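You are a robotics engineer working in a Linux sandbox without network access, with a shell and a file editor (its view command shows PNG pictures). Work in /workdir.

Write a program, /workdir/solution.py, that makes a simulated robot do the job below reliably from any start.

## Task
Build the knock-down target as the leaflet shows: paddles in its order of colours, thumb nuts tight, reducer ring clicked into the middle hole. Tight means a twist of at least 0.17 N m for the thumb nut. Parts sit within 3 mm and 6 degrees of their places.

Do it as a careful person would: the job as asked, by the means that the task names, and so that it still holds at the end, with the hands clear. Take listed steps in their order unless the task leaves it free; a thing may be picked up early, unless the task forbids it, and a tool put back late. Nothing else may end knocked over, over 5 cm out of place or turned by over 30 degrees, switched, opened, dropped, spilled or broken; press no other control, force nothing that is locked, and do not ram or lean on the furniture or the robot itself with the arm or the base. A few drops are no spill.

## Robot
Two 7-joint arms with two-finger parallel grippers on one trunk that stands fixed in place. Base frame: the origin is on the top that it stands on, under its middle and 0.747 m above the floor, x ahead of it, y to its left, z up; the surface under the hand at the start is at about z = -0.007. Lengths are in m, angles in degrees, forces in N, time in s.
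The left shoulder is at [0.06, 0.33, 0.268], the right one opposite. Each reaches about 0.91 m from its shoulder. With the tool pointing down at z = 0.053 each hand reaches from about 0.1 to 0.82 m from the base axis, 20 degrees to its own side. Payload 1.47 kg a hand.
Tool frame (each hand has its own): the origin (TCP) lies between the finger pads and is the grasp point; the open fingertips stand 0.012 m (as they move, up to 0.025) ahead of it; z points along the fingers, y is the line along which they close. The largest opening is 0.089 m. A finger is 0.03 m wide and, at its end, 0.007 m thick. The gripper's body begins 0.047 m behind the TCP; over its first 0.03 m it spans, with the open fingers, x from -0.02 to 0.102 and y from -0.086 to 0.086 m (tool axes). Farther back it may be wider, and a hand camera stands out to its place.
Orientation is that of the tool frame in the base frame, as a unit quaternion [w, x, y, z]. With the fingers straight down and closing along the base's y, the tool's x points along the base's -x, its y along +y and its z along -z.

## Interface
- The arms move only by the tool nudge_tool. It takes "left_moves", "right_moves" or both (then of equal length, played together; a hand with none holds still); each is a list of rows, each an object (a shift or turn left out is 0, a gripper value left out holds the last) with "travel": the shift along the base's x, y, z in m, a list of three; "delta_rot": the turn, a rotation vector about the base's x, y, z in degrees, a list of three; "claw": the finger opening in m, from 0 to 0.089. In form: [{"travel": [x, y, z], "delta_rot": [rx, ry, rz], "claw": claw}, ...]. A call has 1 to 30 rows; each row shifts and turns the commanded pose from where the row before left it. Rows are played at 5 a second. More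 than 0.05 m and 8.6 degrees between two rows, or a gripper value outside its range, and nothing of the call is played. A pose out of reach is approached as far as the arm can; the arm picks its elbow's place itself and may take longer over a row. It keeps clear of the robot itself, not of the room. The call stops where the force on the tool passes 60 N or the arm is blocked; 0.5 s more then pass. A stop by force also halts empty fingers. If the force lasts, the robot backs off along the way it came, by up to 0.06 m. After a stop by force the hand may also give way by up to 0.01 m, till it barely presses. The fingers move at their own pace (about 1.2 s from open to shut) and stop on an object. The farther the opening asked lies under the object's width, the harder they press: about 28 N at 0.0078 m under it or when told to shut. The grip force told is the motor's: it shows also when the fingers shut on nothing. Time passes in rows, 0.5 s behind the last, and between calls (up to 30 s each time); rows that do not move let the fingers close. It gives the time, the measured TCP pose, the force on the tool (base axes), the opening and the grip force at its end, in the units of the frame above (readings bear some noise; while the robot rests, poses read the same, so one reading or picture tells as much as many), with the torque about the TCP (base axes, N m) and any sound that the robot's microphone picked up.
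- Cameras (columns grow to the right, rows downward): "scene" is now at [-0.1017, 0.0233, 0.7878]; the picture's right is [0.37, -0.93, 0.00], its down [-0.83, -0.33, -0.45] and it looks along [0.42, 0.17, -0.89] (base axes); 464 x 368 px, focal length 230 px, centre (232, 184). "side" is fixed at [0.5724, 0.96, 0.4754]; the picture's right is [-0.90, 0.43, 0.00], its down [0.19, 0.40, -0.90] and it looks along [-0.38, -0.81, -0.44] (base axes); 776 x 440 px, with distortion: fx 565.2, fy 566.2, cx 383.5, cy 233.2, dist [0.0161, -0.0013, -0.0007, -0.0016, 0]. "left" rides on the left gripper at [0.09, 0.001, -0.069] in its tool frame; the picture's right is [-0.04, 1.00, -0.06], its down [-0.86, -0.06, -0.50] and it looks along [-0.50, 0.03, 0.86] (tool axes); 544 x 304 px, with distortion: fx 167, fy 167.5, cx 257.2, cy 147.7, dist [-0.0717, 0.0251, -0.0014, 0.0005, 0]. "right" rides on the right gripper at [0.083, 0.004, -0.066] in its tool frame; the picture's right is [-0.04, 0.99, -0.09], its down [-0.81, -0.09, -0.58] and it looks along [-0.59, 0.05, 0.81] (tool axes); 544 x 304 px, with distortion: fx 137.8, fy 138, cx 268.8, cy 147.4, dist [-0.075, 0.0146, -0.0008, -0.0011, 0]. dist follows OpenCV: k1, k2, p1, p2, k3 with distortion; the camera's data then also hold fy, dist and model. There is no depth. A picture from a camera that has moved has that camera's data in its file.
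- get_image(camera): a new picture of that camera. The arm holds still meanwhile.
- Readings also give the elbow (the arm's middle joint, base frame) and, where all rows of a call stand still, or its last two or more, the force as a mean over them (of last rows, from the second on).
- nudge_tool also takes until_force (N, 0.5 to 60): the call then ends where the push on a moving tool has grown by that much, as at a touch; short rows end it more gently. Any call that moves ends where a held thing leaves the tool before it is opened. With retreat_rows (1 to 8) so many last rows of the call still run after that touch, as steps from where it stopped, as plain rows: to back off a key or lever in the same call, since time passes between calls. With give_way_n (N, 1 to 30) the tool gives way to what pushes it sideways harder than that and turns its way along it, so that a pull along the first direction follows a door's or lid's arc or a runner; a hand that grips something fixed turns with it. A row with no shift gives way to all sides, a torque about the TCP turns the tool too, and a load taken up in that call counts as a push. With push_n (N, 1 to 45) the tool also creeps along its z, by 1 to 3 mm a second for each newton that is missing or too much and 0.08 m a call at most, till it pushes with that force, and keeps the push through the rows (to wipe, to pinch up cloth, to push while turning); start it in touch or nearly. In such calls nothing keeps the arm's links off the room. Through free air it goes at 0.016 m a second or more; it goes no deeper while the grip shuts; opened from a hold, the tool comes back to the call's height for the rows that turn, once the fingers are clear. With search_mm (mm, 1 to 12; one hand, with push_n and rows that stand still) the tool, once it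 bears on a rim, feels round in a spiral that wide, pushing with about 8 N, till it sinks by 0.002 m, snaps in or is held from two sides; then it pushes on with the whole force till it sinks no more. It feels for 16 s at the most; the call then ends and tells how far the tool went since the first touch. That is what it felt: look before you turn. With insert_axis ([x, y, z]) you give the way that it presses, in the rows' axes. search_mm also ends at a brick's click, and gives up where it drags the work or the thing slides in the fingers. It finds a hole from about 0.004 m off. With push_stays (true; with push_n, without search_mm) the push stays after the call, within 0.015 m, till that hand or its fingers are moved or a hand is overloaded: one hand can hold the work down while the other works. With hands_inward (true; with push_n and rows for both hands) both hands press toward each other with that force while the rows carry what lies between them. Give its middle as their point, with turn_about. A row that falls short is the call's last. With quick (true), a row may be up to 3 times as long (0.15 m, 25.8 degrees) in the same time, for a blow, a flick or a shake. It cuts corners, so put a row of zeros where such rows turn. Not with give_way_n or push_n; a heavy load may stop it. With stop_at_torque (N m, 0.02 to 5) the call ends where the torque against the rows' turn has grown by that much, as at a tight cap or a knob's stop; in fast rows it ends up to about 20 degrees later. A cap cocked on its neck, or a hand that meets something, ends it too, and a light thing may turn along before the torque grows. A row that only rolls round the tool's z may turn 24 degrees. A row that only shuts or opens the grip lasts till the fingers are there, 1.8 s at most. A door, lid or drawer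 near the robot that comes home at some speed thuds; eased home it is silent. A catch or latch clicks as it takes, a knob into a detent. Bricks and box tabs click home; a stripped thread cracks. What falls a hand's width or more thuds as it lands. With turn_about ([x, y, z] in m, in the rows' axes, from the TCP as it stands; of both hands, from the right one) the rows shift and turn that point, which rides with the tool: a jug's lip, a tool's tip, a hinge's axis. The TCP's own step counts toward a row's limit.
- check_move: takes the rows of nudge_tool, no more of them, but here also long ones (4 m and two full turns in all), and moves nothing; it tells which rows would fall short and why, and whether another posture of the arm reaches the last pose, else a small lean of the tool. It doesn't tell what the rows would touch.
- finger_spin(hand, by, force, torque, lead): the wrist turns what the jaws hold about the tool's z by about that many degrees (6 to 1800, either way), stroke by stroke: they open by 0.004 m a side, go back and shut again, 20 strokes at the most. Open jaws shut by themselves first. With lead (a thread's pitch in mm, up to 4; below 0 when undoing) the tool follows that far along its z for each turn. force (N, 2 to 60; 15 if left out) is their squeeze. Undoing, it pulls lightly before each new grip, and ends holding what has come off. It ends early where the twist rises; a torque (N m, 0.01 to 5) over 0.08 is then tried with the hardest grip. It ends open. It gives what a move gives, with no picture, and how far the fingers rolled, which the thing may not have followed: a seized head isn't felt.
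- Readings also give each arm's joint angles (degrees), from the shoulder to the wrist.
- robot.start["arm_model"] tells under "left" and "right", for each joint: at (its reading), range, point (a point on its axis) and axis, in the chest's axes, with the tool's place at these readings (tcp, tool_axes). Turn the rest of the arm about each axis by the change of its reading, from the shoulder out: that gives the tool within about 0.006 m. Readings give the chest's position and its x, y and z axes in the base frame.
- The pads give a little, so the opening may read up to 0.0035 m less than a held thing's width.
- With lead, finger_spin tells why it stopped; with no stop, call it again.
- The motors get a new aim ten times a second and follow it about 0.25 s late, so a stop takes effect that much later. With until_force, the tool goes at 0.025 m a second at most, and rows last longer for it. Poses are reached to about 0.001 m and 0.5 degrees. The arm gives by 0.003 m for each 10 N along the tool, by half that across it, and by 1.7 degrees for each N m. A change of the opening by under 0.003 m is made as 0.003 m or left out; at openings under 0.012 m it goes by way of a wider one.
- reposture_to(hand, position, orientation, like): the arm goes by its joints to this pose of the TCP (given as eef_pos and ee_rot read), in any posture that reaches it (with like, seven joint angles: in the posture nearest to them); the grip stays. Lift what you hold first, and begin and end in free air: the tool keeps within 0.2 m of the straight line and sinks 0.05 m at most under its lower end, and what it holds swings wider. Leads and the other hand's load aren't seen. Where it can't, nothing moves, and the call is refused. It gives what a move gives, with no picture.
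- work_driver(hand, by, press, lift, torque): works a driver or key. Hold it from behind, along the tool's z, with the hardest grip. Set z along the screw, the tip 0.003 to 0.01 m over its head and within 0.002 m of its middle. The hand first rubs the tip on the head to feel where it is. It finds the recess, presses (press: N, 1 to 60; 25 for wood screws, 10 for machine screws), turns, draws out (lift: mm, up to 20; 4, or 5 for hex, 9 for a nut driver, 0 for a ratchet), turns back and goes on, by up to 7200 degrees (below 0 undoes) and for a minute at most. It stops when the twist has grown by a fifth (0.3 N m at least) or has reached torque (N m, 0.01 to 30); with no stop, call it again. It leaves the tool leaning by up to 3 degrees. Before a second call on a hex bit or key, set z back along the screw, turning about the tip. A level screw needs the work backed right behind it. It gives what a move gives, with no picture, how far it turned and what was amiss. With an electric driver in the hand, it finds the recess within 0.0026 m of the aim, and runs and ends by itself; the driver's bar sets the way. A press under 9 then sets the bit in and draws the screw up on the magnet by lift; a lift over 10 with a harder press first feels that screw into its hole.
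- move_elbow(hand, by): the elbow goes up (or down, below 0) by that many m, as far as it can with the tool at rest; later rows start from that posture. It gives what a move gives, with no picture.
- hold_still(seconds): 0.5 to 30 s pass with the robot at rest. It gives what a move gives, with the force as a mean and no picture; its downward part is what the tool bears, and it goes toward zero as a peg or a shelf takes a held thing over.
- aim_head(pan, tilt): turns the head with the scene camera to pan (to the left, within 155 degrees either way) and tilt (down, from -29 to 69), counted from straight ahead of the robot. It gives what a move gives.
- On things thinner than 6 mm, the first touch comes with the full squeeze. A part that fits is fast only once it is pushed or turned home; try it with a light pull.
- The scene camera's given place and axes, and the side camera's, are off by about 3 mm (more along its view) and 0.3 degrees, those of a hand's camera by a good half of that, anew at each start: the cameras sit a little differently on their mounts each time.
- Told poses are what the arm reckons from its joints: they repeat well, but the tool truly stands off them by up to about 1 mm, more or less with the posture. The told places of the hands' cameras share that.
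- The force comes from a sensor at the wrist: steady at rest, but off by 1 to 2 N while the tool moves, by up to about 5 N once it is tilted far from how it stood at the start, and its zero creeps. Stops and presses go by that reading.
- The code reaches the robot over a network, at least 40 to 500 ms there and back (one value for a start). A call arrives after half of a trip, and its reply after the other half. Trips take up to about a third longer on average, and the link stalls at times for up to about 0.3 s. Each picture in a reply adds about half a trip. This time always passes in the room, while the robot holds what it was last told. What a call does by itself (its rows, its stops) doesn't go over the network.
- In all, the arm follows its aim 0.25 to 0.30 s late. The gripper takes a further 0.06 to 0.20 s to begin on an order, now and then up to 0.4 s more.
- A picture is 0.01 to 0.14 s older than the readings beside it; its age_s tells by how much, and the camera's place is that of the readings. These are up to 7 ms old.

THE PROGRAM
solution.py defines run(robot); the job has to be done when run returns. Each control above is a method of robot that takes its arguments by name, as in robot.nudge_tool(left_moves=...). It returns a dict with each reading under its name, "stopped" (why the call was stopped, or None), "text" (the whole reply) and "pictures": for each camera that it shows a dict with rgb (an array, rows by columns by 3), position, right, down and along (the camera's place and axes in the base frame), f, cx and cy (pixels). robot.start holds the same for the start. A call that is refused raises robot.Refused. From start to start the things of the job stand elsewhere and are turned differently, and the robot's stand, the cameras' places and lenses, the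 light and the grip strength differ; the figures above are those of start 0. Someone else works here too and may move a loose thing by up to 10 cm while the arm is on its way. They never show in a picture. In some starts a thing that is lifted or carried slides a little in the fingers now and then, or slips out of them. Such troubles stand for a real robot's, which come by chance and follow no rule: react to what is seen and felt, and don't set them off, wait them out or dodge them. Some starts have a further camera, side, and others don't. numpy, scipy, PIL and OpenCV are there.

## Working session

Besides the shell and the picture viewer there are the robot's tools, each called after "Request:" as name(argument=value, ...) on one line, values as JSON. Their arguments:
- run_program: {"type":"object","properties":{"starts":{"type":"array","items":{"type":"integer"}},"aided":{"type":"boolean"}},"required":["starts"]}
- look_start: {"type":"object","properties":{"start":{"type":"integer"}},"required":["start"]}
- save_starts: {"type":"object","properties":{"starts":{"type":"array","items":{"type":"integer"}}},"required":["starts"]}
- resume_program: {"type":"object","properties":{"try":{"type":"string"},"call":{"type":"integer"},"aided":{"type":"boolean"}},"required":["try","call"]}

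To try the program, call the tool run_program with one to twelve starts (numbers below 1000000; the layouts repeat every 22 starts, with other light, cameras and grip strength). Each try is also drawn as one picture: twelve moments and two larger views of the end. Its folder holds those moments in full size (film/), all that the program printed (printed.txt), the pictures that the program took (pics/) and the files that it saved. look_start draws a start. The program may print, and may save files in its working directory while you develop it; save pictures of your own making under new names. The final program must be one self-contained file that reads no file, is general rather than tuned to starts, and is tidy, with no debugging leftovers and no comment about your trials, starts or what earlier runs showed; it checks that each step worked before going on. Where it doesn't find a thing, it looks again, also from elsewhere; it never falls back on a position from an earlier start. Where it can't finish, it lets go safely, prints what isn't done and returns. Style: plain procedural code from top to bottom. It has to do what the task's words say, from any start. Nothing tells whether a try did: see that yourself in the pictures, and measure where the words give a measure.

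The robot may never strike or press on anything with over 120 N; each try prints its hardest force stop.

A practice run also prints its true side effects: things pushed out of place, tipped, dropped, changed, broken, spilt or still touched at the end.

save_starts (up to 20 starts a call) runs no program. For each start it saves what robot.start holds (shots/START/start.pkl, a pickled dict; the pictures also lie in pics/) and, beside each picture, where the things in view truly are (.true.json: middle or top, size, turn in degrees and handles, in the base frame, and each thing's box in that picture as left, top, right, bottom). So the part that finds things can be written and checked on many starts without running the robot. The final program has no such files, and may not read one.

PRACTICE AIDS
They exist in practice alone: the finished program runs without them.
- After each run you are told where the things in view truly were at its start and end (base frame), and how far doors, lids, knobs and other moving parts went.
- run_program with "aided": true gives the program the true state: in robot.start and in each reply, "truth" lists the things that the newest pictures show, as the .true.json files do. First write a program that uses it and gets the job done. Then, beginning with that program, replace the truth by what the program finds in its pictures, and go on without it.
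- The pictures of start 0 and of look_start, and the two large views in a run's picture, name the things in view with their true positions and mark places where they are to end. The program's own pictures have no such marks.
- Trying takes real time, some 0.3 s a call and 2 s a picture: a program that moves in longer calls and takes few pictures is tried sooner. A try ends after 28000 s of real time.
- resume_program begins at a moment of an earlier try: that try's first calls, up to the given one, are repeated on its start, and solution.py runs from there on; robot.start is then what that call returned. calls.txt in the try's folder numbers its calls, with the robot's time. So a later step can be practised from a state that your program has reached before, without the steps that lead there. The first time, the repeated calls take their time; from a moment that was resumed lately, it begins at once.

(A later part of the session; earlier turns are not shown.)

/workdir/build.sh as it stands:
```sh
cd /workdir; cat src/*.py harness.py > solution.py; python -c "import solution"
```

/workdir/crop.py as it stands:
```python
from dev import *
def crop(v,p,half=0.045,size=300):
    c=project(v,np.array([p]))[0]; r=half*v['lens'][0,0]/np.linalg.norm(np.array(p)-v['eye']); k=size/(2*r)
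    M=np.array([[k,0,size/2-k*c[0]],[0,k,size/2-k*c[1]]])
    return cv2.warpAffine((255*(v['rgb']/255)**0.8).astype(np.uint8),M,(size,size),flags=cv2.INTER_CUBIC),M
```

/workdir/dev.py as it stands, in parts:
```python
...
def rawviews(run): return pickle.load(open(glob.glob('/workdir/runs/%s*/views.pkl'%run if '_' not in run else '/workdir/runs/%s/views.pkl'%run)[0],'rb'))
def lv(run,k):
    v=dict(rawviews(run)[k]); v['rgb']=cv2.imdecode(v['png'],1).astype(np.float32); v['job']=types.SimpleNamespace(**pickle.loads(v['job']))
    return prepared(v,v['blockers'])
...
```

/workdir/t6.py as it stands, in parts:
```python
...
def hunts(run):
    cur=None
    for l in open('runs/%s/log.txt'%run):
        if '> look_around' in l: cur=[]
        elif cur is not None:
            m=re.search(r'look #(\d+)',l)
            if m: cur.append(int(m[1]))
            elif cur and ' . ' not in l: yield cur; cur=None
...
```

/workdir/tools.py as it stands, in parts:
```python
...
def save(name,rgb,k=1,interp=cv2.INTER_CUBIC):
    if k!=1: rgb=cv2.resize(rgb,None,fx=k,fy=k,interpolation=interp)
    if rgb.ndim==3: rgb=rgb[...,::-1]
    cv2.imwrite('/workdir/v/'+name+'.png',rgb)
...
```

```bash
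cd /workdir && cat src/g_job.py; cat harness.py; cat mode.sh
```

```text
# ---------------------------------------------------------------- handling parts

def pick(job, hand, thing, grip):
    """Takes the part and lifts it."""
    kind, width, spare, short = thing["kind"], grip["width"], SPARE, 0.003
    set_grip(job, hand, 0.07)
    move(job, hand, raised(thing["pose"] @ grip["pose"], CARRY_HEIGHT))
    if thing.get("astray"):
        others, short = others_than(job, thing), 0.006
        seen = fit([behind(look(job, hand), others, job.scale)], kind, thing["pose"], job.scale, LEVEL_FIT)
        if seen["support"] > 0.6:
            thing["pose"] = seen["pose"]
        spare = min((SPARE, 0.02, 0.03), key=lambda spare: awkwardness(
            job, hand, thing["pose"] @ grip["pose"], width + spare, others) - 30 * spare)
    else:
        thing["pose"] = find_again(job, look(job, hand), thing)
    grasp = thing["pose"] @ grip["pose"]
    set_grip(job, hand, width + spare)
    if not feel(job, hand, raised(grasp, 0.02), 6, 0.005):
        feel(job, hand, grasp, 6, 0.003)
    if np.linalg.norm((tool(job, hand) - grasp)[:3, 3]) < short:
        set_grip(job, hand, width - 0.009)
    if abs(gap(job, hand) - width) > 0.003:
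        raise missed(job, thing, f"the fingers did not get hold of the {kind}")
    in_hand = squeezed(inverse(tool(job, hand)) @ thing["pose"], inverse(grip["pose"]))
    job.held = dict(thing, width=gap(job, hand), in_hand=in_hand)
    job.loose = [other for other in job.loose if other is not thing]
    move(job, hand, raised(job.aim[hand], CARRY_HEIGHT), 0.02)


def squeezed(in_hand, planned):
    """Closing fingers centre a part between them and square it to the pads; its place along them stays."""
    tipped = turn_vector(in_hand[:3, :3] @ planned[:3, :3].T) * (0, 1, 0)
    return frame(in_hand[:3, 3] * (1, 0, 1) + planned[:3, 3] * (0, 1, 0), turn(tipped) @ planned[:3, :3])


def tool_for(job, pose):
    """Where the tool has to be for the held part to have this pose."""
    return pose @ inverse(job.held["in_hand"])


def carry(job, hand, place):
    goal = tool_for(job, raised(place, CARRY_HEIGHT - place[2, 3]))
    move(job, hand, goal, 0.022, way_round(job, hand, goal))


def let_go(job, hand):
    width, job.held, job.lost = job.held["width"], None, tool(job, hand)
    set_grip(job, hand, width + 0.8 * SPARE)
    move(job, hand, raised(job.aim[hand], 0.09), 0.02, slack=0.05)


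def set_down(job, hand):
    """Puts the held part on the top, at the place that is kept free for it."""
    thing = job.held
    rise(job, hand, tool_for(job, thing["pose"])[2, 3] + CARRY_HEIGHT)
    carry(job, hand, thing["pose"])
    if not feel(job, hand, raised(tool_for(job, thing["pose"]), 0.012), 6, 0.005):
        feel(job, hand, raised(tool_for(job, thing["pose"]), -0.008), 5, 0.0015)
    let_go(job, hand)
    job.loose.append(thing)


def lay_out(job, thing):
    """Brings a part that lies badly to a free place; a toppled one is stood up there, or else left on its side."""
    kind, toppled = thing["kind"], tilt_of(thing["pose"]) > 50
    job.loose = [other for other in job.loose if other is not thing]
    places = free_places(job, thing, (0, 90, -90) if KIT[kind]["period"] else (0,))
    if toppled:
        reversed_thing = dict(thing, pose=end_for_end(kind, thing["pose"], job.scale))
        chosen = plan(job, [thing, reversed_thing], places[:2], grips_on(job, kind, STEEP))
        if not KIT[kind]["period"] and (not chosen or doubts(job, thing) % 2):
            places = [place @ on_its_side(job, kind) for place in free_places(job, thing, (30, -30), 0.14)]
            chosen = plan(job, [thing], places, side_grips(job, kind))
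    else:
        chosen = plan(job, [thing], places, grips_on(job, kind, LEANING, (0, 1, -1)))
    if not chosen:
        raise missed(job, thing, f"no hand can take the {kind} as it lies")
    hand, thing, grip, place = chosen
    pick(job, hand, thing, grip)
    job.held.update(pose=place, astray=tilt_of(place) > 50)
    set_down(job, hand)


def insert(job, hand, step):
    """Lowers the held part into its seat, feeling round where it lands on a rim; tells whether it went right in."""
    entry, rest, most = np.array(step["heights"]) * job.scale / 1000
    view = behind(look(job, hand), [dict(job.held, pose=tool(job, hand) @ job.held["in_hand"])], job.scale)
    support, back = measure_again(job, view, job.back, (0.001, 0.001, 0, 0, 0, 0.2))
    if support > 0.55:
        job.back = back
    goal = tool_for(job, job.back @ step["seat"])
    if feel(job, hand, raised(goal, entry + 0.009), 6, 0.005):
        raise Trouble(f"something is in the way above the {step['kind']}'s place")
    settle(job, hand, raised(goal, entry + 0.004))
    feel(job, hand, raised(goal, rest - 0.006), 6, 0.0012)
    for search in ({}, {"search_mm": 4}):
        if (tool(job, hand) - goal)[2, 3] > rest + 0.0015:
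            push(job, hand, 8, **search)
    height = (tool(job, hand) - goal)[2, 3]
    if height > most or apart(tool(job, hand), goal) > 0.012:
        raise missed(job, job.held, f"the {step['kind']} does not go into its place")
    return height < rest + 0.0015


def plan_step(job, step):
    """Like plan, for bringing one of the step's parts to its seat."""
    kind, seat = step["kind"], job.back @ frame(np.array(step["place"]) * job.scale / 1000)
    for leans in [LEANING] if kind == "spacer" else [UPRIGHT, LEANING]:
        chosen = plan(job, alike(job.loose, step), [seat], grips_on(job, kind, leans))
        if chosen:
            return chosen
    return None


def bring(job, step):
    """Takes the step's part from the top to its seat; tells whether it plainly sits there."""
    if not alike(job.loose, step):
        raise Trouble(f"no loose {step['kind']} is to be seen")
    for _ in range(4):
        strays = [thing for thing in job.loose if thing.get("astray")]
        chosen = None if strays else plan_step(job, step)
        if chosen:
            break
        lay_out(job, min(strays or alike(job.loose, step), key=lambda thing: doubts(job, thing)))
    else:
        raise Trouble(f"no hand can bring the {step['kind']} to its place")
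    hand, thing, grip, place = chosen
    before = job.back
    if not track_back(job, look(job, hand)) or apart(job.back, before) > 0.01:
        raise Trouble("the back is no longer where it was")
    pick(job, hand, thing, grip)
    carry(job, hand, job.back @ inverse(before) @ place)
    step["seat"] = inverse(before) @ place
    went_in = insert(job, hand, step)
    let_go(job, hand)
    return went_in and seen_seated(job, hand, step, 0.6, 0.0025)


# ---------------------------------------------------------------- checking and fastening

PITCH = 0.001
TWISTS = (0.27, 0.24, 0.21, 0.19)


def resting_pose(job, step):
    """Where the step's part lies before it is fastened."""
    loose = step["kind"] in ("nut", "ring")
    return raised(job.back @ step["seat"], loose * step["heights"][1] * job.scale / 1000)


def seen_seated(job, hand, step, support, tolerance):
    """Tells whether the hand's camera shows the step's part in its seat."""
    view = look(job, hand)
    track_back(job, view, [step])
    seat = resting_pose(job, step)
    seen = fit([behind(view, assembly(job), job.scale)], step["kind"], seat, job.scale, (0.003, 0.003, 0, 0, 0, 2))
    miss = inverse(seat) @ seen["pose"]
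    return seen["support"] > support and np.linalg.norm(miss[:3, 3]) < tolerance and abs(yaw_of(miss)) < 4


def hover(job, step):
    """Brings an open hand upright above the step's seat; gives that hand and the tool's pose on the part."""
    seat = raised(resting_pose(job, step), 0.015 * (step["kind"] == "spacer"))
    chosen = plan(job, [dict(step, pose=seat)], [seat], grips_on(job, step["kind"], UPRIGHT))
    if not chosen:
        raise Trouble(f"no hand gets above the {step['kind']}")
    hand, _, grip, _ = chosen
    set_grip(job, hand, 0.07)
    track_back(job, look(job, hand), [step])
    move(job, hand, raised(resting_pose(job, step) @ grip["pose"], 0.09))
    return hand, grip["pose"]


def felt_height(job, hand, step, grip):
    """Sets the fingertips on the part; tells how far it stands above its seat."""
    kind, seat = step["kind"], job.back @ step["seat"]
    top = apply(seat, (grip[0, 3], 0, top_of(kind, job.scale)))
    return touch(job, hand, top, yaw_of(seat @ grip), min(width_of(job, kind) - 0.005, 0.016))


def inspect(job, step):
    """Tells by sight and by touch whether the step's part is in its seat."""
    hand, grip = hover(job, step)
    if not seen_seated(job, hand, step, 0.25, 0.005):
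        return False
    return -0.003 < felt_height(job, hand, step, grip) < (resting_pose(job, step) - step["seat"])[2, 3] + 0.002


def click_in(job, step):
    """Presses the ring down, harder and harder, until it has snapped in."""
    ready(job, min(SIDES, key=lambda hand: from_shoulder(hand, job.back)[0]))
    hand, grip = hover(job, step)
    for force in (15, 28, 40, 45):
        if felt_height(job, hand, step, grip) < 0.002 and "snap" in job.sounds:
            return
        push(job, hand, force)
    if "snap" not in job.sounds:
        felt_height(job, hand, step, grip)
        feel(job, hand, raised(job.aim[hand], -0.029), 52, 0.001)
    if "snap" not in job.sounds:
        raise Trouble("the ring does not click in")


def tighten(job, hand, goal):
    """Grips the nut hard and turns it step by step up to the goal; gives the most twist felt twice in a row."""
    idle, last, most = job.readings[hand + "_ft_torque"][2], 0.0, 0.0
    set_grip(job, hand, 0)
    for _ in range(17):
        roll_tool(job, hand, -3)
        twist = job.readings[hand + "_ft_torque"][2] - idle
        most, last = max(most, min(twist, last)), twist
        if most >= goal:
            break
    return most


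def screw_down(job, step):
    """Turns the nut down its stud, stroke by stroke, until it is tight."""
    hand, grip = hover(job, step)
    width, lowest = width_of(job, "nut"), job.back @ step["seat"] @ grip
    heading, roll = from_shoulder(hand, lowest)[1], wrist_roll(hand, lowest)

    def at(roll, turned):
        return tool_at(lowest[:3, 3] + (0, 0, max(0.005 - PITCH * turned / 360, 0)), heading + roll)

    set_grip(job, hand, width + SPARE)
    if feel(job, hand, at(roll, 0), 6, 0.004):
        raise Trouble("the fingers do not get down beside the nut")
    low, high = (next((end for end in np.arange(side * 135, roll, -side * 15)
                       if in_reach(job, hand, [at(end + side * 10, 0)])), roll) for side in (-1, 1))
    elbow = job.readings[hand + "_elbow"][2]
    turned, snug, goals = 0, False, list(TWISTS)
    while turned < 3200 and goals and high - low > 50:
        roll_tool(job, hand, high - wrist_roll(hand, job.aim[hand]))
        if job.readings[hand + "_elbow"][2] < elbow - 0.015:
            command(job, "move_elbow", hand=hand, by=0.1)
        settle(job, hand, at(high, turned))
        felt = 0
        if snug:
            felt = tighten(job, hand, goals[0])
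            snug = felt > 0.13
        else:
            set_grip(job, hand, width - 0.005)
            snug = roll_tool(job, hand, low - high, PITCH, stop_at_torque=0.08)
        if gap(job, hand) < width - 0.0035:
            raise Trouble("the nut is not between the fingers")
        turned += high - wrist_roll(hand, tool(job, hand))
        set_grip(job, hand, width + SPARE)
        if felt > 0.13 and felt >= goals.pop(0):
            move(job, hand, raised(job.aim[hand], 0.05), 0.02)
            if abs(felt_height(job, hand, step, grip)) < 0.0025:
                return
            raise Trouble("the nut is stuck above the plate")
    raise Trouble("the nut does not get tight")


# ---------------------------------------------------------------- the job

ATTEMPTS = 10


def leaflet_steps():
    """Each part's place on the back, and how far above it the part enters, comes to rest, and may be let go (mm)."""
    steps = [("strip", (28, 0, 8), (3, 0, 5))] + [("paddle", (-0.3, y, 20), (10.5, 0, 6.5)) for y in LANES]
    steps += [("bar", (-40, 0, 30.5), (9.5, 0, 6.5))] + [("spacer", (x, y, 8), (50, 20, 30)) for x, y in STUDS]
    steps += [("plate", (0, 0, 44), (14, 0, 8))] + [("nut", (x, y, 47), (11, 5, 9)) for x, y in STUDS]
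    steps += [("ring", (28, 0, 40.5), (6.5, 1.2, 5))]
    return [dict(zip(("kind", "place", "heights"), step)) for step in steps]


def take_stock(job):
    """Finds the parts, reads the leaflet, and notes the colours of each step's part."""
    views = survey(job)
    for step, hue in zip([step for step in job.steps if step["kind"] == "paddle"], read_leaflet(job, views)):
        step["hue"] = hue
    open_top = (job.clutter > 0.004) & (TOP[..., 0] > 0.06)
    for step in job.steps:
        if not alike(job.loose, step):
            raise Trouble(f"no {step['kind']} is to be seen")
        step.update(colours=colours_of(views, alike(job.loose, step), job.scale), open_top=open_top)


def do_step(job, step):
    """Does one step of the leaflet, or what an earlier attempt has left of it."""
    if not ("seat" in step and inspect(job, step)):
        if job.attempt:
            look_again(job, step)
        if not (bring(job, step) or inspect(job, step)):
            raise Trouble(f"the {step['kind']} does not sit in its place")
    if step["kind"] == "nut":
        screw_down(job, step)
    if step["kind"] == "ring":
        click_in(job, step)


def back_off(job):
    """Sets a held part down and lifts the hand away."""
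    if job.held:
        set_down(job, job.hand)
    elif job.hand:
        set_grip(job, job.hand, gap(job, job.hand) + 0.006)
        rise(job, job.hand, 0.17)


def persist(job, action, *arguments):
    """Does the action; after a failure backs off and tries again."""
    for job.attempt in range(ATTEMPTS):
        try:
            if job.attempt:
                back_off(job)
            return action(job, *arguments)
        except Trouble as trouble:
            if job.attempt == ATTEMPTS - 1:
                raise
            print(f"Trying again: {trouble}.")


def run(robot):
    job = types.SimpleNamespace(robot=robot, readings=dict(robot.start), sounds="", level=dict.fromkeys(SIDES, 0.0),
                                aim={}, mount={}, hand=None, held=None, back=None, scale=1.0, loose=[], clutter=None,
                                misses=[], lost=None, attempt=0, steps=leaflet_steps(), done=[])
    try:
        for hand in SIDES:
            job.aim[hand] = tool(job, hand)
            move(job, hand, shifted(job.aim[hand], (-0.05, 0, 0.36 - job.aim[hand][2, 3])), slack=np.inf)
        for hand in SIDES:
            park(job, hand)
        calibrate(job)
        persist(job, take_stock)
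        while job.steps:
            job.sounds, job.lost = "", None
            persist(job, do_step, job.steps[0])
            job.done.append(job.steps.pop(0))
        print("The target is built.")
    except Trouble as trouble:
        print(f"Giving up: {trouble}. Not done: {', '.join(step['kind'] for step in job.steps)}.")
    with contextlib.suppress(Trouble):
        back_off(job)
        if job.hand:
            park(job, job.hand)


# ================= development harness
import pickle as _pk, time as _time, traceback as _tb
np.set_printoptions(suppress=True, precision=1, linewidth=200)
_LOG = []; _VIEWS = []; _J = {}; _SUM = []
def _log(*a): _LOG.append('%4d %6.1f ' % (_J.get('n', 0), _J.get('t', 0)) + '  ' * _J.get('d', 0) + ' '.join(str(x) for x in a))
def _p(T): return '%s y%.1f t%.1f' % (T[:3, 3] * 1e3, yaw_of(T), np.degrees(np.arccos(min(1, abs(T[2, 2])))))
def _d(A, B): return '%s r%s' % ((A - B)[:3, 3] * 1e3, turn_vector(A[:3, :3] @ B[:3, :3].T))
class _Proxy:
    def __init__(s, r): s.r = r; s.start = r.start; s.Refused = r.Refused
    def __getattr__(s, name):
        def f(**k):
            drop = _J.pop('drop', None) if name == 'nudge_tool' else None
            if drop is not None:
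                key = 'left_moves' if 'left_moves' in k else 'right_moves'; i = int(drop * len(k[key]))
                k[key][i]['claw'] = _J['job'].held['width'] + 0.012; k[key] = k[key][:i + 4]; _log('DROP', _J['job'].held['kind'], drop)
            r = getattr(s.r, name)(**k)
            if drop is not None: r = dict(r, stopped='injected', text=r['text'] + ' left the tool')
            _J['n'] = _J.get('n', 0) + 1; _J['t'] = r.get('clock', _J.get('t', 0))
            if r.get('truth'): _J['truth'] = r['truth']
            if name == 'check_move': _J['checks'] = _J.get('checks', 0) + 1
            if name in ('nudge_tool', 'reposture_to', 'finger_spin', 'move_elbow'):
                h = k.get('hand') or ('left' if 'left_moves' in k else 'right')
                T = frame(r[h + '_eef_pos'], Rotation.from_quat(np.roll(r[h + '_ee_rot'], -1)).as_matrix())
                if 'job' in _J: T = raised(T, -_J['job'].level[h])
                ex = [l[:300].replace('the force on the tool changed by as much as was asked','TOUCH').split('; the commanded pose')[0] for l in r['text'].split('\n') if not l.startswith(('left_', 'right_', 'chest', 'head', 'clock', 'left joints', 'right joints', 'truth'))]
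                _log('.', name[:5], h[0], len(k.get(h + '_moves', [])), {a: b for a, b in k.items() if a in ('until_force', 'push_n', 'stop_at_torque', 'search_mm')} or '', _p(T), 'F', r[h + '_ft_force'], 'M', r[h + '_ft_torque'], 'g', r[h + '_finger_gap'], r[h + '_grip_force'], _elbow(r, h), _truth(_J['job'].held['kind'], T) if 'job' in _J and _J['job'].held else '', *ex)
            return r
        return f
def _elbow(r, h):
    a = np.array(r[h + '_eef_pos'][:2]) - [0.06, 0.33 * SIDES[h]]; e = np.array(r[h + '_elbow']) - [0.06, 0.33 * SIDES[h], 0]
    return 'E%.0f/%.0f' % (100 * (a[0] * e[1] - a[1] * e[0]) / np.linalg.norm(a), 100 * e[2])
def _truth(kind, pose):
    L = [t for t in _J.get('truth', []) if kind in t['name'].split()]
    if not L: return ''
    t = min(L, key=lambda t: np.linalg.norm(np.array(t['centre'][:2]) - pose[:2, 3]))
    return 'TRUE %s y%s t%s z%s' % (np.array(t['centre'][:2]) * 1e3, t.get('yaw'), t.get('tilt'), t.get('foot_top_z'))
def _trace(name, show=None):
    if name not in globals(): return
    f = globals()[name]
    def g(*a, **k):
        if a and isinstance(a[0], types.SimpleNamespace): _J['job'] = a[0]
        if show is None: _log('>', name, *[x if isinstance(x, (str, float)) else x.get('kind', '') + ' ' + str(x.get('place', '')) for x in a[1:] if isinstance(x, (str, dict, float))])
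        _J['d'] = _J.get('d', 0) + 1
        try: r = f(*a, **k)
        except Trouble as e:
            if not hasattr(e, 'seen'): e.seen = 1; _log('!!!', name, e)
            raise
        finally: _J['d'] -= 1
        if show: _log('=', name, show(r, *a, **k))
        return r
    globals()[name] = g
def _keep(v, job, hand):
    _VIEWS.append({k: x for k, x in v.items() if k not in ('maps', 'clear', 'rgb')} | {'png': cv2.imencode('.png', v['rgb'].astype(np.uint8))[1], 'hand': hand, 'tool': tool(job, hand), 'n': _J['n'], 'truth': _J.get('truth'),
        'job': _pk.dumps({k: x for k, x in vars(job).items() if k not in ('robot', 'readings', 'clutter')} | {k: [{a: b for a, b in s.items() if a != 'colours'} for s in getattr(job, k)] for k in ('steps', 'done')})})
    return '#%d' % (len(_VIEWS) - 1)
_trace('look', _keep)
_trace('fit', lambda r, v, kind, pose, *a, **k: '%s sup %.2f d %s at %s %s' % (kind, r['support'], _d(r['pose'], pose), _p(r['pose']), _truth(kind, r['pose'])))
_trace('find_parts', lambda r, v, kind, *a, **k: '%s %s' % (kind, ['%.2f %s' % (t['merit'], t.get('hue', '')) for t in r]))
_trace('measure_back', lambda r, job, hand: 'f %d level %.1f scale %.4f sup %.2f %s' % (r[0][0]['lens'][0,0], job.level[hand] * 1e3, r[1]['scale'], r[1]['support'], [t['size'][0]/.24 for t in _J.get('truth',[]) if 'back' in t['name']]))
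_trace('calibrate', lambda r, job: [(m[:3]*1e3, m[3:]) for m in job.mount.values()])
_trace('plan', lambda r, job, things, place, *a, **k: '%s checks %s' % (r and '%s grasp %s release %s' % (r[0], _p(r[1]['pose'] @ r[2]['pose']), _p(r[3] @ r[2]['pose']) + ' w%.0f' % (r[2]['width'] * 1e3)), _J.pop('checks', 0)))
_trace('touch', lambda r, *a: '%.1f' % (r * 1e3))
_trace('find_strays', lambda R, v, step, *a: ['%s merit %.2f %s %s' % (_p(middle_of(_J['job'], r)), r['merit'], r.get('astray'), _truth(r['kind'], r['pose'])) for r in sorted(R, key=lambda r: -r['merit'])[:1]])
_trace('stray_spots', lambda r, *a: [(p[:2, 3] * 1e3).round() for p in r[:6]])
_trace('tighten', lambda r, job, hand, goal: '%.2f of %.2f' % (r, goal))
_trace('seen_seated', lambda r, *a: r)
_trace('inspect', lambda r, *a: r)
_trace('way_round', lambda r, job, hand, goal: [(v[:2] * 1e3).round() for v in r])
_trace('insert', lambda r, job, hand, step: '%s %s' % (r, _d(tool(job, hand), tool_for(job, job.back @ step['seat']))))
_trace('read_leaflet', lambda r, *a: r)
for _n in 'do_step survey pick carry insert let_go screw_down click_in hover back_off park ready set_down lay_out look_again look_around'.split(): _trace(_n)
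import random as _rnd
import os as _os
_DROPS = {}
_MODES = [({'spacer':1}, {'spacer'}, 0)]
if _MODES:
    _DROPS, _ONLY, _SCREW = _rnd.choice(_MODES)
    _do_step = do_step
    def do_step(job, step):
        if step['kind'] in _ONLY: return _do_step(job, step)
        step['skip'] = 1
    _assembly = assembly
    def assembly(job, added=()):
        job.done[:] = [s for s in job.done if 'skip' not in s or _J.setdefault('skipped', []).append(s)]
        return _assembly(job, added)
    _survey = survey
    def survey(job):
        n = len(job.steps); assembly(job); job.steps += _J.get('skipped', [])
        try: return _survey(job)
        finally: del job.steps[n:]
    if not _SCREW: screw_down = lambda *a: None
_carry = carry
def carry(job, hand, place):
    step = job.steps[0]
    if not step.get('tried'):
        step['tried'] = 1
        if _rnd.random() < _DROPS.get(step['kind'], 0): _J['drop'] = _rnd.random()
    return _carry(job, hand, place)
_run = run
def run(robot):
    t0 = _time.time()
    try: _run(_Proxy(robot))
    except Exception: _log(_tb.format_exc()); raise
    finally:
        open('log.txt', 'w').write('\n'.join(_LOG)); _pk.dump(_VIEWS, open('views.pkl', 'wb'))
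        print(_os.getcwd(), _DROPS, 'calls', _J.get('n'), 'clock', _J.get('t'), 'real', round(_time.time() - t0), 'cpu', round(_time.process_time()))
# mode.sh A|B|C|N : choose harness test mode and build
case $1 in
A) m="[({'spacer':1}, {'spacer'}, 0)]";;
B) m="[({'strip':.7,'paddle':.8,'bar':1}, {'strip','paddle','bar'}, 0)]";;
C) m="[({'plate':.5,'nut':.8,'ring':1}, {'spacer','plate','nut','ring'}, 0)]";;
N) m="[]";;
*) m="$1";;
esac
sed -i "s/^_MODES = .*/_MODES = $m/" /workdir/harness.py; sh /workdir/build.sh
```

```bash
cd /workdir && ls runs | tail -20; ls runs/023_start27; cat bench.py; cat dev.py; cat ev.sh lg.sh; cat t9.py
```

```text
020_start7
020_start9
021_start1
021_start10
021_start2
021_start5
021_start6
021_start8
022_start23
022_start27
022_start28
022_start30
022_start32
022_start35
023_start23
023_start27
023_start28
023_start30
023_start32
023_start35
calls.txt
film
film.png
log.txt
pics
printed.txt
solution.py
views.pkl
from t6 import *
import dev,os
def cases(runs):
    out=[]
    for run in runs:
        R=rawviews(run); k=next(i for i in range(len(R)) if pickle.loads(R[i]['job'])['loose']); seen=set()
        for ks in hunts(run):
            J=types.SimpleNamespace(**pickle.loads(R[ks[0]]['job'])); st=J.steps[0]; spot=R[ks[0]]['tool']
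            known=assembly(J)+[t for t in J.loose if not(doubts(J,t) and alike([t],st))]
            T={tuple(t['centre']):t for i in ks for t in R[i]['truth'] or [] if st['kind'] in t['name'].split() and st.get('hue','') in t['name']}.values()
            T=[t for t in T if np.abs(np.array(t['centre'][:2])-spot[:2,3]).max()<.13 and all(np.linalg.norm(o['pose'][:2,3]-t['centre'][:2])>.008 for o in alike(known,st))]
            key=(tuple((spot[:2,3]*50).round()),tuple(sorted(tuple(np.round(t['centre'][:2],2)) for t in T)))
            if key in seen or len(ks)<2: continue
            seen.add(key); out.append((run,k,ks,st,known,spot,T))
    return out
@functools.lru_cache(2)
def stockviews(run,k): return [lv(run,i) for i in range(k-5,k)],lv(run,k)['job']
def one(c):
    run,k,ks,st,known,spot,T=c; SV,J0=stockviews(run,k); V=[lv(run,i) for i in ks]
    st=dict(st,colours=colours_of(SV,alike(J0.loose,st),J0.scale)); cl=clutter_distances(SV,TOP,assembly(J0)+J0.loose,J0.scale)
    r=CALL(V,dict(st,open_top=(cl>.004)&(TOP[...,0]>.06)),J0.scale,known,spot,cl)
    if not r: return 0,None,None,None
    m=apply(r['pose'],(0,0,top_of(st['kind'],J0.scale)/2))
    if not T: return r['merit'],None,m,r
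    t=min(T,key=lambda t:np.linalg.norm(m[:2]-t['centre'][:2]))
    return r['merit'],(np.linalg.norm(m[:2]-t['centre'][:2])*1e3,tilt_of(r['pose']),t.get('tilt',0)),m,r
CALL=lambda V,st,s,known,spot,cl: max(find_strays(V,st,s,known,spot),key=lambda t:t['merit'],default=None)
def report(C):
    for c in C:
        m,e,p,r=one(c); T=c[-1]
        print(c[0],c[2][0],len(c[2]),c[3]['kind'],'T%d'%len(T),'%.2f'%m,e and 'err %.1f tilt %.0f/%d'%e or '',p is not None and ('off %.0f z %.0f'%(1e3*np.linalg.norm(p[:2]-c[5][:2,3]),p[2]*1e3),(p[:2]*1e3).round().tolist()) or '')
if __name__=='__main__':
    report(cases([os.path.basename(d) for a in sys.argv[1:] for d in sorted(glob.glob('runs/%s*'%a))]))
import glob,pickle,time
from tools import save,grid as mosaic,truth
exec(compile(''.join(open(f).read() for f in sorted(glob.glob('/workdir/src/*.py'))),'all.py','exec'))
open('/workdir/all.py','w').write(''.join(open(f).read() for f in sorted(glob.glob('/workdir/src/*.py'))))
np.set_printoptions(suppress=True,precision=2,linewidth=170)
import m1
RUNS=m1.RUNS; tb=m1.tb
CAL=pickle.load(open('/workdir/cal.pkl','rb'))
def views(r,tags=None):
    return [prepared(corrected(v,CAL[r,v['cam']][:6]) if v['cam']!='scene' else v,v['blockers']) for v in m1.loadv(r) if tags is None or v['tag'] in tags]
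def overlay(v,things,scale,k=3):
    im=cv2.resize((255*(v['rgb']/255)**0.75).astype(np.uint8),None,fx=k,fy=k,interpolation=cv2.INTER_CUBIC)
    for t in things:
        for p in project(v,edge_rows(t['kind'],t['pose'],scale,v)[:,0]): cv2.circle(im,tuple(np.round((p+.5)*k-.5).astype(int).tolist()),1,(255,0,255),-1)
    return im
import functools as _ft
@_ft.lru_cache(4)
def rawviews(run): return pickle.load(open(glob.glob('/workdir/runs/%s*/views.pkl'%run if '_' not in run else '/workdir/runs/%s/views.pkl'%run)[0],'rb'))
def lv(run,k):
    v=dict(rawviews(run)[k]); v['rgb']=cv2.imdecode(v['png'],1).astype(np.float32); v['job']=types.SimpleNamespace(**pickle.loads(v['job']))
    return prepared(v,v['blockers'])
def edgeplot(v,things,scale,k=2):
    im=cv2.resize((255*(v['rgb']/255)**0.8).astype(np.uint8),None,fx=k,fy=k,interpolation=cv2.INTER_CUBIC)
    for t in things:
        rows=edge_rows(t['kind'],t['pose'],scale,v)
        if len(rows)<2: continue
        f,a,d=nearest_edges(v,rows,2); p=project(v,rows[:,0])
        al=max(.8,.0008*v['lens'][0,0]/np.linalg.norm(t['pose'][:3,3]-v['eye']))
        for q,m,dd in zip(p,np.linalg.norm(p-f,axis=1),d): cv2.circle(im,tuple(np.round((q+.5)*k-.5).astype(int).tolist()),1,(255,0,0) if dd<=.15 else (255,0,255) if m>al else (0,255,0),-1)
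    return im
# ev.sh RUN [from to]: key events
W=300 sh lg.sh $1 ${2:-0} ${3:-99999} | grep -E 'DROP|!!!|find_stray|stray_spots|= plan|lay_out|Traceback|Error' | grep -vE 'plan (left|right) grasp (\[[^]]*\]).*release \2' | sed 's/array//g; s/[()]//g; s/\., / /g' | uniq -f1 | awk '{if ($0 ~ /plan None/) {n++; next} if (n) {printf "(%d x plan None) ", n; n=0} print}' | cut -c1-${W:-135}
# lg.sh RUNDIR from to [all]: log lines by call number
f=$(ls -d runs/$1*|head -1)/log.txt
awk -v a=$2 -v b=$3 '$1>=a && $1<=b' $f | if [ "$4" ]; then cat; else grep -v '^ *[0-9]* *[0-9.]* *\. '; fi | sed -E 's/ +/ /g; s/\[ /[/g; s/ \]/]/g; s/^ //; s/^([0-9]+) [0-9.]+/\1/; s/ t0\.0//; s/until_force/uf/; s/nudge //; s/[{}'"'"']//g' | sed -E 's/ ?stops so far.*//; s/stop_at_torque: /ST/; s/stopped in row /@/; s/\((left|right) hand\): //' | cut -c1-${W:-200}
from bench import *
def cropedge(v,thing,scale,p,half=.035,size=240):
    im,M=crop(v,p,half,size); rows=edge_rows(thing['kind'],thing['pose'],scale,v)
    if len(rows)>1:
        f,a,d=nearest_edges(v,rows,2); q=project(v,rows[:,0]); al=max(.8,.0008*v['lens'][0,0]/np.linalg.norm(np.array(p)-v['eye']))
        for x,y,m,dd in zip(q,f,np.linalg.norm(q-f,axis=1),d):
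            P=lambda z:tuple(np.round(M@[*z,1]).astype(int).tolist()); c=(255,0,0) if dd<=.15 else (255,0,255) if m>al else (0,255,0)
            cv2.circle(im,P(x),2,c,-1); cv2.line(im,P(x),P(y),c,1)
    return im
if __name__=='__main__':
    rows=[]
    for run,k,p,yaw,tilt in [('021_start8',72,(.2272,.0685,.008),61,90),('021_start10',63,(.302,.0605,.012),15,73),('021_start2',68,(.2085,.1645,.0085),78,90)]:
        V=[lv(run,i) for i in range(k,k+5)]; s=V[0]['job'].scale
        pose=flat(*p,yaw if tilt==90 else -23)@frame(rotation=turn((0,tilt,0)))@frame((0,0,-.018*s))
        r=fit(V,'spacer',pose,s,(.004,.004,.004,0,0,6)); print(r['support'],(r['pose']-pose)[:3,3]*1e3)
        rows.append(np.hstack([cropedge(v,dict(kind='spacer',pose=pose),s,p) for v in V]))
    ims=[]
    for run in ['021_start1','021_start10','021_start8']:
        R=rawviews(run); k=next(i for i in range(len(R)) if pickle.loads(R[i]['job'])['loose']); SV,J0=stockviews(run,k)
        cl=clutter_distances(SV,TOP,assembly(J0)+J0.loose,J0.scale)
        ims.append(cv2.resize(np.repeat(np.where(cl<0,0,np.clip(100+cl*2000,0,255))[::-1,::-1,None],3,-1).astype(np.uint8),(400,275)))
    save('a',np.vstack(rows+[np.hstack(ims)]))
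```

View /workdir/start0/pics/000_scene.png

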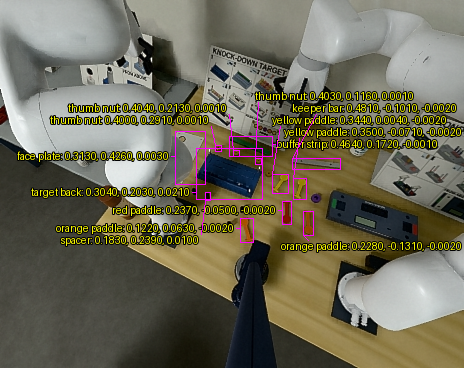

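```bash
cd /workdir && cat t6.py; W=140 sh ev.sh 023_start27 | head -50; W=140 sh ev.sh 023_start35 | head -40
```

```text
from crop import *
import sys,re
def stock(run):
    R=rawviews(run); k=next(i for i in range(len(R)) if pickle.loads(R[i]['job'])['loose']); J=lv(run,k)['job']; V=[lv(run,i) for i in range(k-5,k)]
    return lambda kind,hue: dict(kind=kind,hue=hue,colours=colours_of(V,alike(J.loose,dict(kind=kind,hue=hue)),J.scale))
def hunts(run):
    cur=None
    for l in open('runs/%s/log.txt'%run):
        if '> look_around' in l: cur=[]
        elif cur is not None:
            m=re.search(r'look #(\d+)',l)
            if m: cur.append(int(m[1]))
            elif cur and ' . ' not in l: yield cur; cur=None
if __name__=='__main__':
  for run in ['020_start3','020_start7','020_start4','020_start11']:
    S=stock(run)
    for ks in hunts(run):
        V=[lv(run,k) for k in ks]; J=V[0]['job']; spot=J.last_seen; A=assembly(J)
        print(run,ks,V[0]['hand'])
        if V[0]['hand']!='right': continue
        for t in sorted(A[1:]+J.loose,key=lambda t:apart(t['pose'],spot))[:4]:
            t0=time.time(); r=find_stray(V,S(t['kind'],t.get('hue')),J.scale,[o for o in A+J.loose if o is not t],spot)
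            print('  ',t['kind'],t.get('hue'),(t['pose'][:3,3]*1e3).round(),r and ((r['pose']-t['pose'])[:3,3]*1e3,round(tilt_of(r['pose']),1),round(r['merit'],2)),'%.1fs'%(time.time()-t0))
118 = plan right grasp [181.3 289. 43.8] y-15.0 t20.0 release [325.4 350.1 51.6] y-46.2 t20.0 w16 checks 25
130 DROP spacer 0.7612207035698692
131 !!! carry the spacer slipped out of the fingers
156 = stray_spots [[272 412.], [102 558.], [676 -360.], [80 -266.], [216 302.], [318 -308.]]
172 = find_strays [[270.4 413.8 9.9] y-73.7 t90.0 merit 0.88 True TRUE [270. 415.] y-164.0 t90 z[-0.005, 0.015]]
172 > lay_out spacer 
(1 x plan None) 186 = plan left grasp [270.4 413.8 30.4] y106.3 release [560. 460. 28.3] y136.3 t0.0 w16 checks 3
193 !!! pick the fingers did not get hold of the spacer
223 = stray_spots [[276 414.], [102 558.], [674 -360.], [80 -266.], [144 372.], [244 -280.]]
239 = find_strays [[273.7 414.4 9.9] y-73.3 t90.0 merit 0.90 True TRUE [274. 416.] y-164.0 t90 z[-0.005, 0.015]]
239 > lay_out spacer 
(1 x plan None) 261 = plan left grasp [273.7 414.4 30.4] y-73.3 release [560. 460. 28.3] y-43.3 t0.0 w16 checks 3
268 !!! pick the fingers did not get hold of the spacer
358 = plan left grasp [166.7 142.1 45.] y-60.0 release [320.8 355.3 52.8] y-1.3 t0.0 w16 checks 54
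428 = plan right grasp [151.1 249.5 43.8] y-30.0 t20.0 release [224.2 325.3 51.6] y-46.1 t20.0 w16 checks 24
440 DROP spacer 0.7809123116135291
441 !!! carry the spacer slipped out of the fingers
466 = stray_spots [[278 412.], [132 246.], [106 560.], [676 -360.], [80 -266.], [320 -308.]]
482 = find_strays [[275.5 414.9 9.8] y-73.5 t90.0 merit 0.90 True TRUE [276. 416.] y-163.0 t90 z[-0.005, 0.015]]
504 > lay_out spacer 
(1 x plan None) 526 = plan left grasp [275.5 414.9 30.3] y106.5 release [560. 460. 28.3] y136.5 t0.0 w16 checks 3
541 > lay_out spacer 
547 = plan left grasp [546. 473.3 30.3] y136.5 t28.0 release [418.4 -26.4 36.5] y16.5 t62.0 w16 checks 4
616 = plan right grasp [153.1 167.6 43.8] y15.0 t20.0 release [225.1 325.8 51.6] y-46.3 t20.0 w16 checks 47
645 = plan right grasp [440. -20. 45.] y46.5 release [269.7 125.8 52.8] y73.9 t0.0 w16 checks 4
657 DROP spacer 0.14644885035536004
658 !!! carry the spacer slipped out of the fingers
683 = stray_spots [[130 246.], [102 558.], [676 -360.], [354 0.], [80 -266.], [318 -308.]]
705 = find_strays [[435.1 -105.7 50.] y-174.2 t90.0 merit 0.33 True TRUE [351. 12.] y-168.0 t90 z[-0.007, 0.013]]
728 = find_strays [[320.1 -245.6 62.9] y6.8 t69.0 merit 0.33 True TRUE [351. 12.] y-168.0 t90 z[-0.007, 0.013]]
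765 = find_strays [[542.7 -276.6 63.9] y-70.8 t77.4 merit 0.33 True TRUE [351. 12.] y-168.0 t90 z[-0.007, 0.013]]
788 = find_strays []
788 > lay_out spacer 
804 = plan left grasp [293.9 -237.4 74.2] y-154.1 t57.0 release [291.6 -219.1 36.5] y-68.2 t62.0 w16 checks 39
812 !!! pick the fingers did not get hold of the spacer
842 = stray_spots [[350 14.], [134 248.], [104 560.], [678 -360.], [80 -266.], [144 370.]]
864 = find_strays [[426.5 -129.4 34.3] y-172.2 t90.0 merit 0.54 True TRUE [351. 12.] y-168.0 t90 z[-0.007, 0.013]]
887 = find_strays [[350.9 12.3 7.3] y-77.8 t90.0 merit 0.93 True TRUE [351. 12.] y-168.0 t90 z[-0.007, 0.013]]
887 > lay_out spacer 
892 = plan right grasp [354.9 -6.5 29.8] y-77.8 t28.0 release [458.9 -32.2 36.5] y147.2 t62.0 w16 checks 13
916 = plan right grasp [440. -20. 45.] y27.2 release [270.2 125.9 52.8] y73.7 t0.0 w16 checks 4
941 !!! do_step no loose spacer is to be seen
966 = stray_spots [[134 246.], [102 558.], [78 -266.], [674 -360.], [318 -308.], [144 370.]]
1002 = find_strays [[209.3 -260.7 55.4] y90.9 t33.6 merit 0.29 True TRUE [270. 126.] y34.0 t0 z[0.003, 0.038]]
1025 = find_strays [[293.3 -292.6 31.1] y-20.4 t90.0 merit 0.27 True TRUE [270. 126.] y34.0 t0 z[0.003, 0.038]]
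1025 > lay_out spacer 
1034 = plan left grasp [209.1 -245.3 78.6] y0.9 t33.6 release [300. -240. 45.] y90.9 w16 checks 24
1042 !!! pick the fingers did not get hold of the spacer
1072 = stray_spots [[134 248.], [102 558.], [676 -360.], [78 -266.], [144 372.], [244 -280.]]
1108 = find_strays [[534.3 -267. 70.5] y68.1 t69.3 merit 0.32 True TRUE [270. 126.] y34.0 t0 z[0.003, 0.038]]
114 = plan right grasp [187.5 302.1 44.6] y0.0 t20.0 release [355.8 273.9 52.8] y-27.4 t20.0 w16 checks 21
126 DROP spacer 0.09246946684388346
127 !!! carry the spacer slipped out of the fingers
152 = stray_spots [[156 326.], [372 260.], [488 284.], [138 554.], [490 138.], [318 554.]]
181 = find_strays [[159.6 322. 18.] y-176.9 merit 0.35 None TRUE [150. 328.] y-119.0 t90 z[-0.003, 0.018]]
211 = find_strays [[491.3 233.7 2.8] y-89.9 t90.0 merit 0.55 True TRUE [188. 208.] y138.0 t0 z[0.0, 0.036]]
234 = find_strays [[491. 221.6 4.4] y90.3 t90.0 merit 0.46 True TRUE [203. 127.] y175.0 t0 z[0.0, 0.036]]
257 = find_strays [[490.9 229.5 4.7] y90.8 t90.0 merit 0.46 True TRUE [203. 127.] y175.0 t0 z[0.0, 0.036]]
280 = find_strays [[490.8 221.7 5.6] y90.1 t90.0 merit 0.49 True TRUE [203. 127.] y175.0 t0 z[0.0, 0.036]]
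280 > lay_out spacer 
(2 x plan None) 301 !!! lay_out no hand can take the spacer as it lies
335 = plan right grasp [188.2 208.1 45.8] y-30.0 release [349.6 277.3 54.] y-27.4 t0.0 w16 checks 3
369 = plan right grasp [204.3 127.3 45.8] y-15.0 release [241.2 272.7 54.] y-57.5 t0.0 w16 checks 7
381 DROP spacer 0.48092215967545615
382 !!! carry the spacer slipped out of the fingers
407 = stray_spots [[156 326.], [208 222.], [372 256.], [488 282.], [320 556.], [140 554.]]
430 = find_strays [[198.8 226.1 8.2] y137.5 t90.0 merit 0.98 True TRUE [199. 225.] y-132.0 t90 z[-0.003, 0.018]]
430 > lay_out spacer 
438 = plan right grasp [210.7 215.2 32.1] y-42.5 t20.0 release [577.7 -96.2 34.1] y137.5 t70.0 w16 checks 16
451 !!! carry the right arm stopped: @3 the arm was blocked hand on something outside; the commanded pose is now the measured one
453 !!! carry the right arm stopped: @2 the arm was blocked hand on something outside; the commanded pose is now the measured one
455 !!! carry the right arm stopped: @2 the arm was blocked forearm on something outside; the commanded pose is now the measured one
461 !!! carry the right arm stopped: @1 the arm was blocked forearm on something outside; the commanded pose is now the measured one
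463 !!! carry the right arm stopped: @2 the arm was blocked; the commanded pose is now the measured one
465 !!! carry the right arm stopped: @1 the arm was blocked forearm on something outside; the commanded pose is now the measured one
469 !!! carry the right arm stopped: @2 the arm was blocked forearm on something outside; the commanded pose is now the measured one
```

```bash
cd /workdir && cat crop.py; cat > t10.py <<'E'
from t9 import *
rows=[]
for run,p in [('023_start27',(.123,.242,.008)),('023_start35',(.150,.328,.008))]:
    R=rawviews(run)
    for ks in hunts(run):
        if np.linalg.norm(R[ks[0]]['tool'][:2,3]-p[:2])<.06:
            print(run,ks,[ (R[k]['tool'][:3,3]*1e3).round() for k in ks]); ims=[crop(lv(run,k),p,.07,260)[0] for k in ks]
            rows.append(np.hstack(ims+[0*ims[0]]*(5-len(ims)))); break
save('a',np.vstack(rows))
E
python3 t10.py
```

```text
from dev import *
def crop(v,p,half=0.045,size=300):
    c=project(v,np.array([p]))[0]; r=half*v['lens'][0,0]/np.linalg.norm(np.array(p)-v['eye']); k=size/(2*r)
    M=np.array([[k,0,size/2-k*c[0]],[0,k,size/2-k*c[1]]])
    return cv2.warpAffine((255*(v['rgb']/255)**0.8).astype(np.uint8),M,(size,size),flags=cv2.INTER_CUBIC),MTraceback (most recent call last):
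  File "/workdir/t10.py", line 9, in <module>
    save('a',np.vstack(rows))
             ~~~~~~~~~^^^^^^
    return _nx.concatenate(arrs, 0, dtype=dtype, casting=casting)
           ~~~~~~~~~~~~~~~^^^^^^^^^^^^^^^^^^^^^^^^^^^^^^^^^^^^^^^
ValueError: need at least one array to concatenate
```

View /workdir/v/a.png

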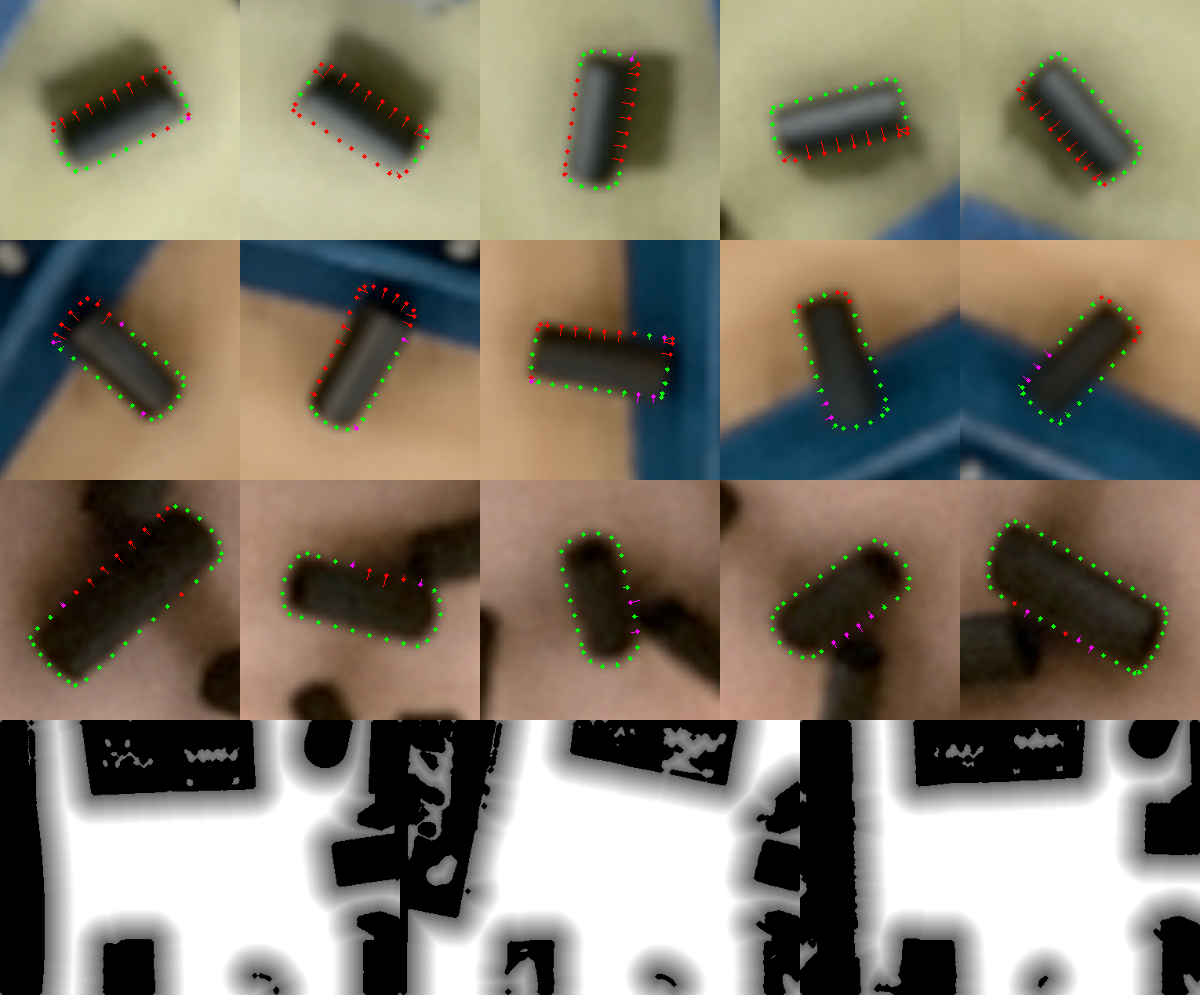

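```bash
cd /workdir && W=150 sh lg.sh 023_start27 966 985 all | head -24; sed -i 's/<.06:/<.2:/' t10.py; python3 t10.py
```

```text
966 = look #124
966 = fit plate sup 0.99 d [-0.4 -0.2 0.] r[0. 0. -0.5] at [327.6 451.8 0.] y99.5 TRUE [328. 452.] y10.0 t0 z[-0.004, 0.017]
966 = find_parts plate [0.80 ]
966 = fit strip sup 1.00 d [-0.1 0.9 0.] r[0. 0. -0.1] at [477.9 174.9 0.] y11.9 TRUE [478. 175.] y-78.0 t0 z[-0.004, 0.007]
966 = find_parts strip [0.94 ]
966 = fit bar sup 0.98 d [-0.1 -0.8 0.] r[0. 0. 1.8] at [531.9 -44.8 0.] y17.8 TRUE [533. -44.] y-72.0 t0 z[-0.004, 0.006]
966 = fit bar sup 0.39 d [0.2 -3.5 0.] r[0. 0. 1.2] at [512.2 478.5 0.] y9.2 TRUE [533. -44.] y-72.0 t0 z[-0.004, 0.006]
966 = fit bar sup 0.40 d [-0.1 -0.8 0.] r[0. 0. 1.6] at [509.9 493.2 0.] y9.6 TRUE [533. -44.] y-72.0 t0 z[-0.004, 0.006]
966 = fit bar sup 0.38 d [-0.7 0. 0.] r[0. 0. 1.8] at [515.3 256. 0.] y13.8 TRUE [533. -44.] y-72.0 t0 z[-0.004, 0.006]
966 = fit bar sup 0.37 d [-1.4 4.4 0.] r[0. 0. 1.9] at [524.6 218.4 0.] y13.9 TRUE [533. -44.] y-72.0 t0 z[-0.004, 0.006]
966 = fit bar sup 0.34 d [-1. 4.6 0.] r[0. 0. 1.8] at [531. 192.6 0.] y13.8 TRUE [533. -44.] y-72.0 t0 z[-0.004, 0.006]
966 = fit bar sup 0.32 d [1.3 -4. 0.] r[0. 0. -1.2] at [491.3 -62. 0.] y10.8 TRUE [533. -44.] y-72.0 t0 z[-0.004, 0.006]
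966 = fit bar sup 0.41 d [1.1 -3.4 0.] r[0. 0. -1.8] at [483.1 -17.4 0.] y10.2 TRUE [533. -44.] y-72.0 t0 z[-0.004, 0.006]
966 = fit bar sup 0.36 d [0.3 -1. 0.] r[0. 0. 2.2] at [548.3 123. 0.] y14.2 TRUE [533. -44.] y-72.0 t0 z[-0.004, 0.006]
966 = fit bar sup 0.38 d [3. 0.9 0.] r[0. 0. 1.1] at [87. 532.9 0.] y101.1 TRUE [533. -44.] y-72.0 t0 z[-0.004, 0.006]
966 = find_parts bar [0.86 ]
966 = fit paddle sup 0.67 d [0.6 0.2 0.] r[0. 0. 1.4] at [394.6 66.2 0.] y-158.6 TRUE [395. 66.] y112.0 t0 z[-0.004, 0.005]
966 = fit paddle sup 0.72 d [-0.4 -0.7 0.] r[0. 0. -3.9] at [279.6 43.3 0.] y-3.9 TRUE [280. 44.] y-94.0 t0 z[-0.004, 0.005]
966 = fit paddle sup 0.71 d [0.2 0.4 0.] r[0. 0. 3.9] at [256.2 -159.6 0.] y-126.1 TRUE [257. -160.] y144.0 t0 z[-0.004, 0.005]
966 = fit paddle sup 0.75 d [-0.1 0.9 0.] r[0. 0. -2.8] at [243.9 -61.1 0.] y7.2 TRUE [245. -61.] y-83.0 t0 z[-0.004, 0.005]
966 = fit paddle sup 0.75 d [0.2 -0.7 0.] r[0. 0. 3.] at [136.2 83.3 0.] y43.0 TRUE [136. 83.] y-47.0 t0 z[-0.004, 0.005]
966 = fit paddle sup 0.31 d [2.9 -4.4 0.] r[0. 0. 2.4] at [276.9 363.6 0.] y-167.6 TRUE [136. 83.] y-47.0 t0 z[-0.004, 0.005]
966 = fit paddle sup 0.20 d [-1.3 -0.6 0.] r[0. 0. 2.4] at [340.7 49.4 0.] y12.4 TRUE [395. 66.] y112.0 t0 z[-0.004, 0.005]
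966 = fit paddle sup 0.18 d [-1.5 4.7 0.] r[0. 0. 0.] at [406.5 356.7 0.] y-90.0 TRUE [395. 66.] y112.0 t0 z[-0.004, 0.005]
023_start27 [26, 27, 28] [array([242., 306., 151.]), array([241., 305., 150.]), array([241., 305., 150.])]
023_start35 [26, 27, 28, 29, 30] [array([264., 297., 150.]), array([264., 297., 150.]), array([264., 298., 150.]), array([264., 297., 150.]), array([264., 297., 151.])]
```

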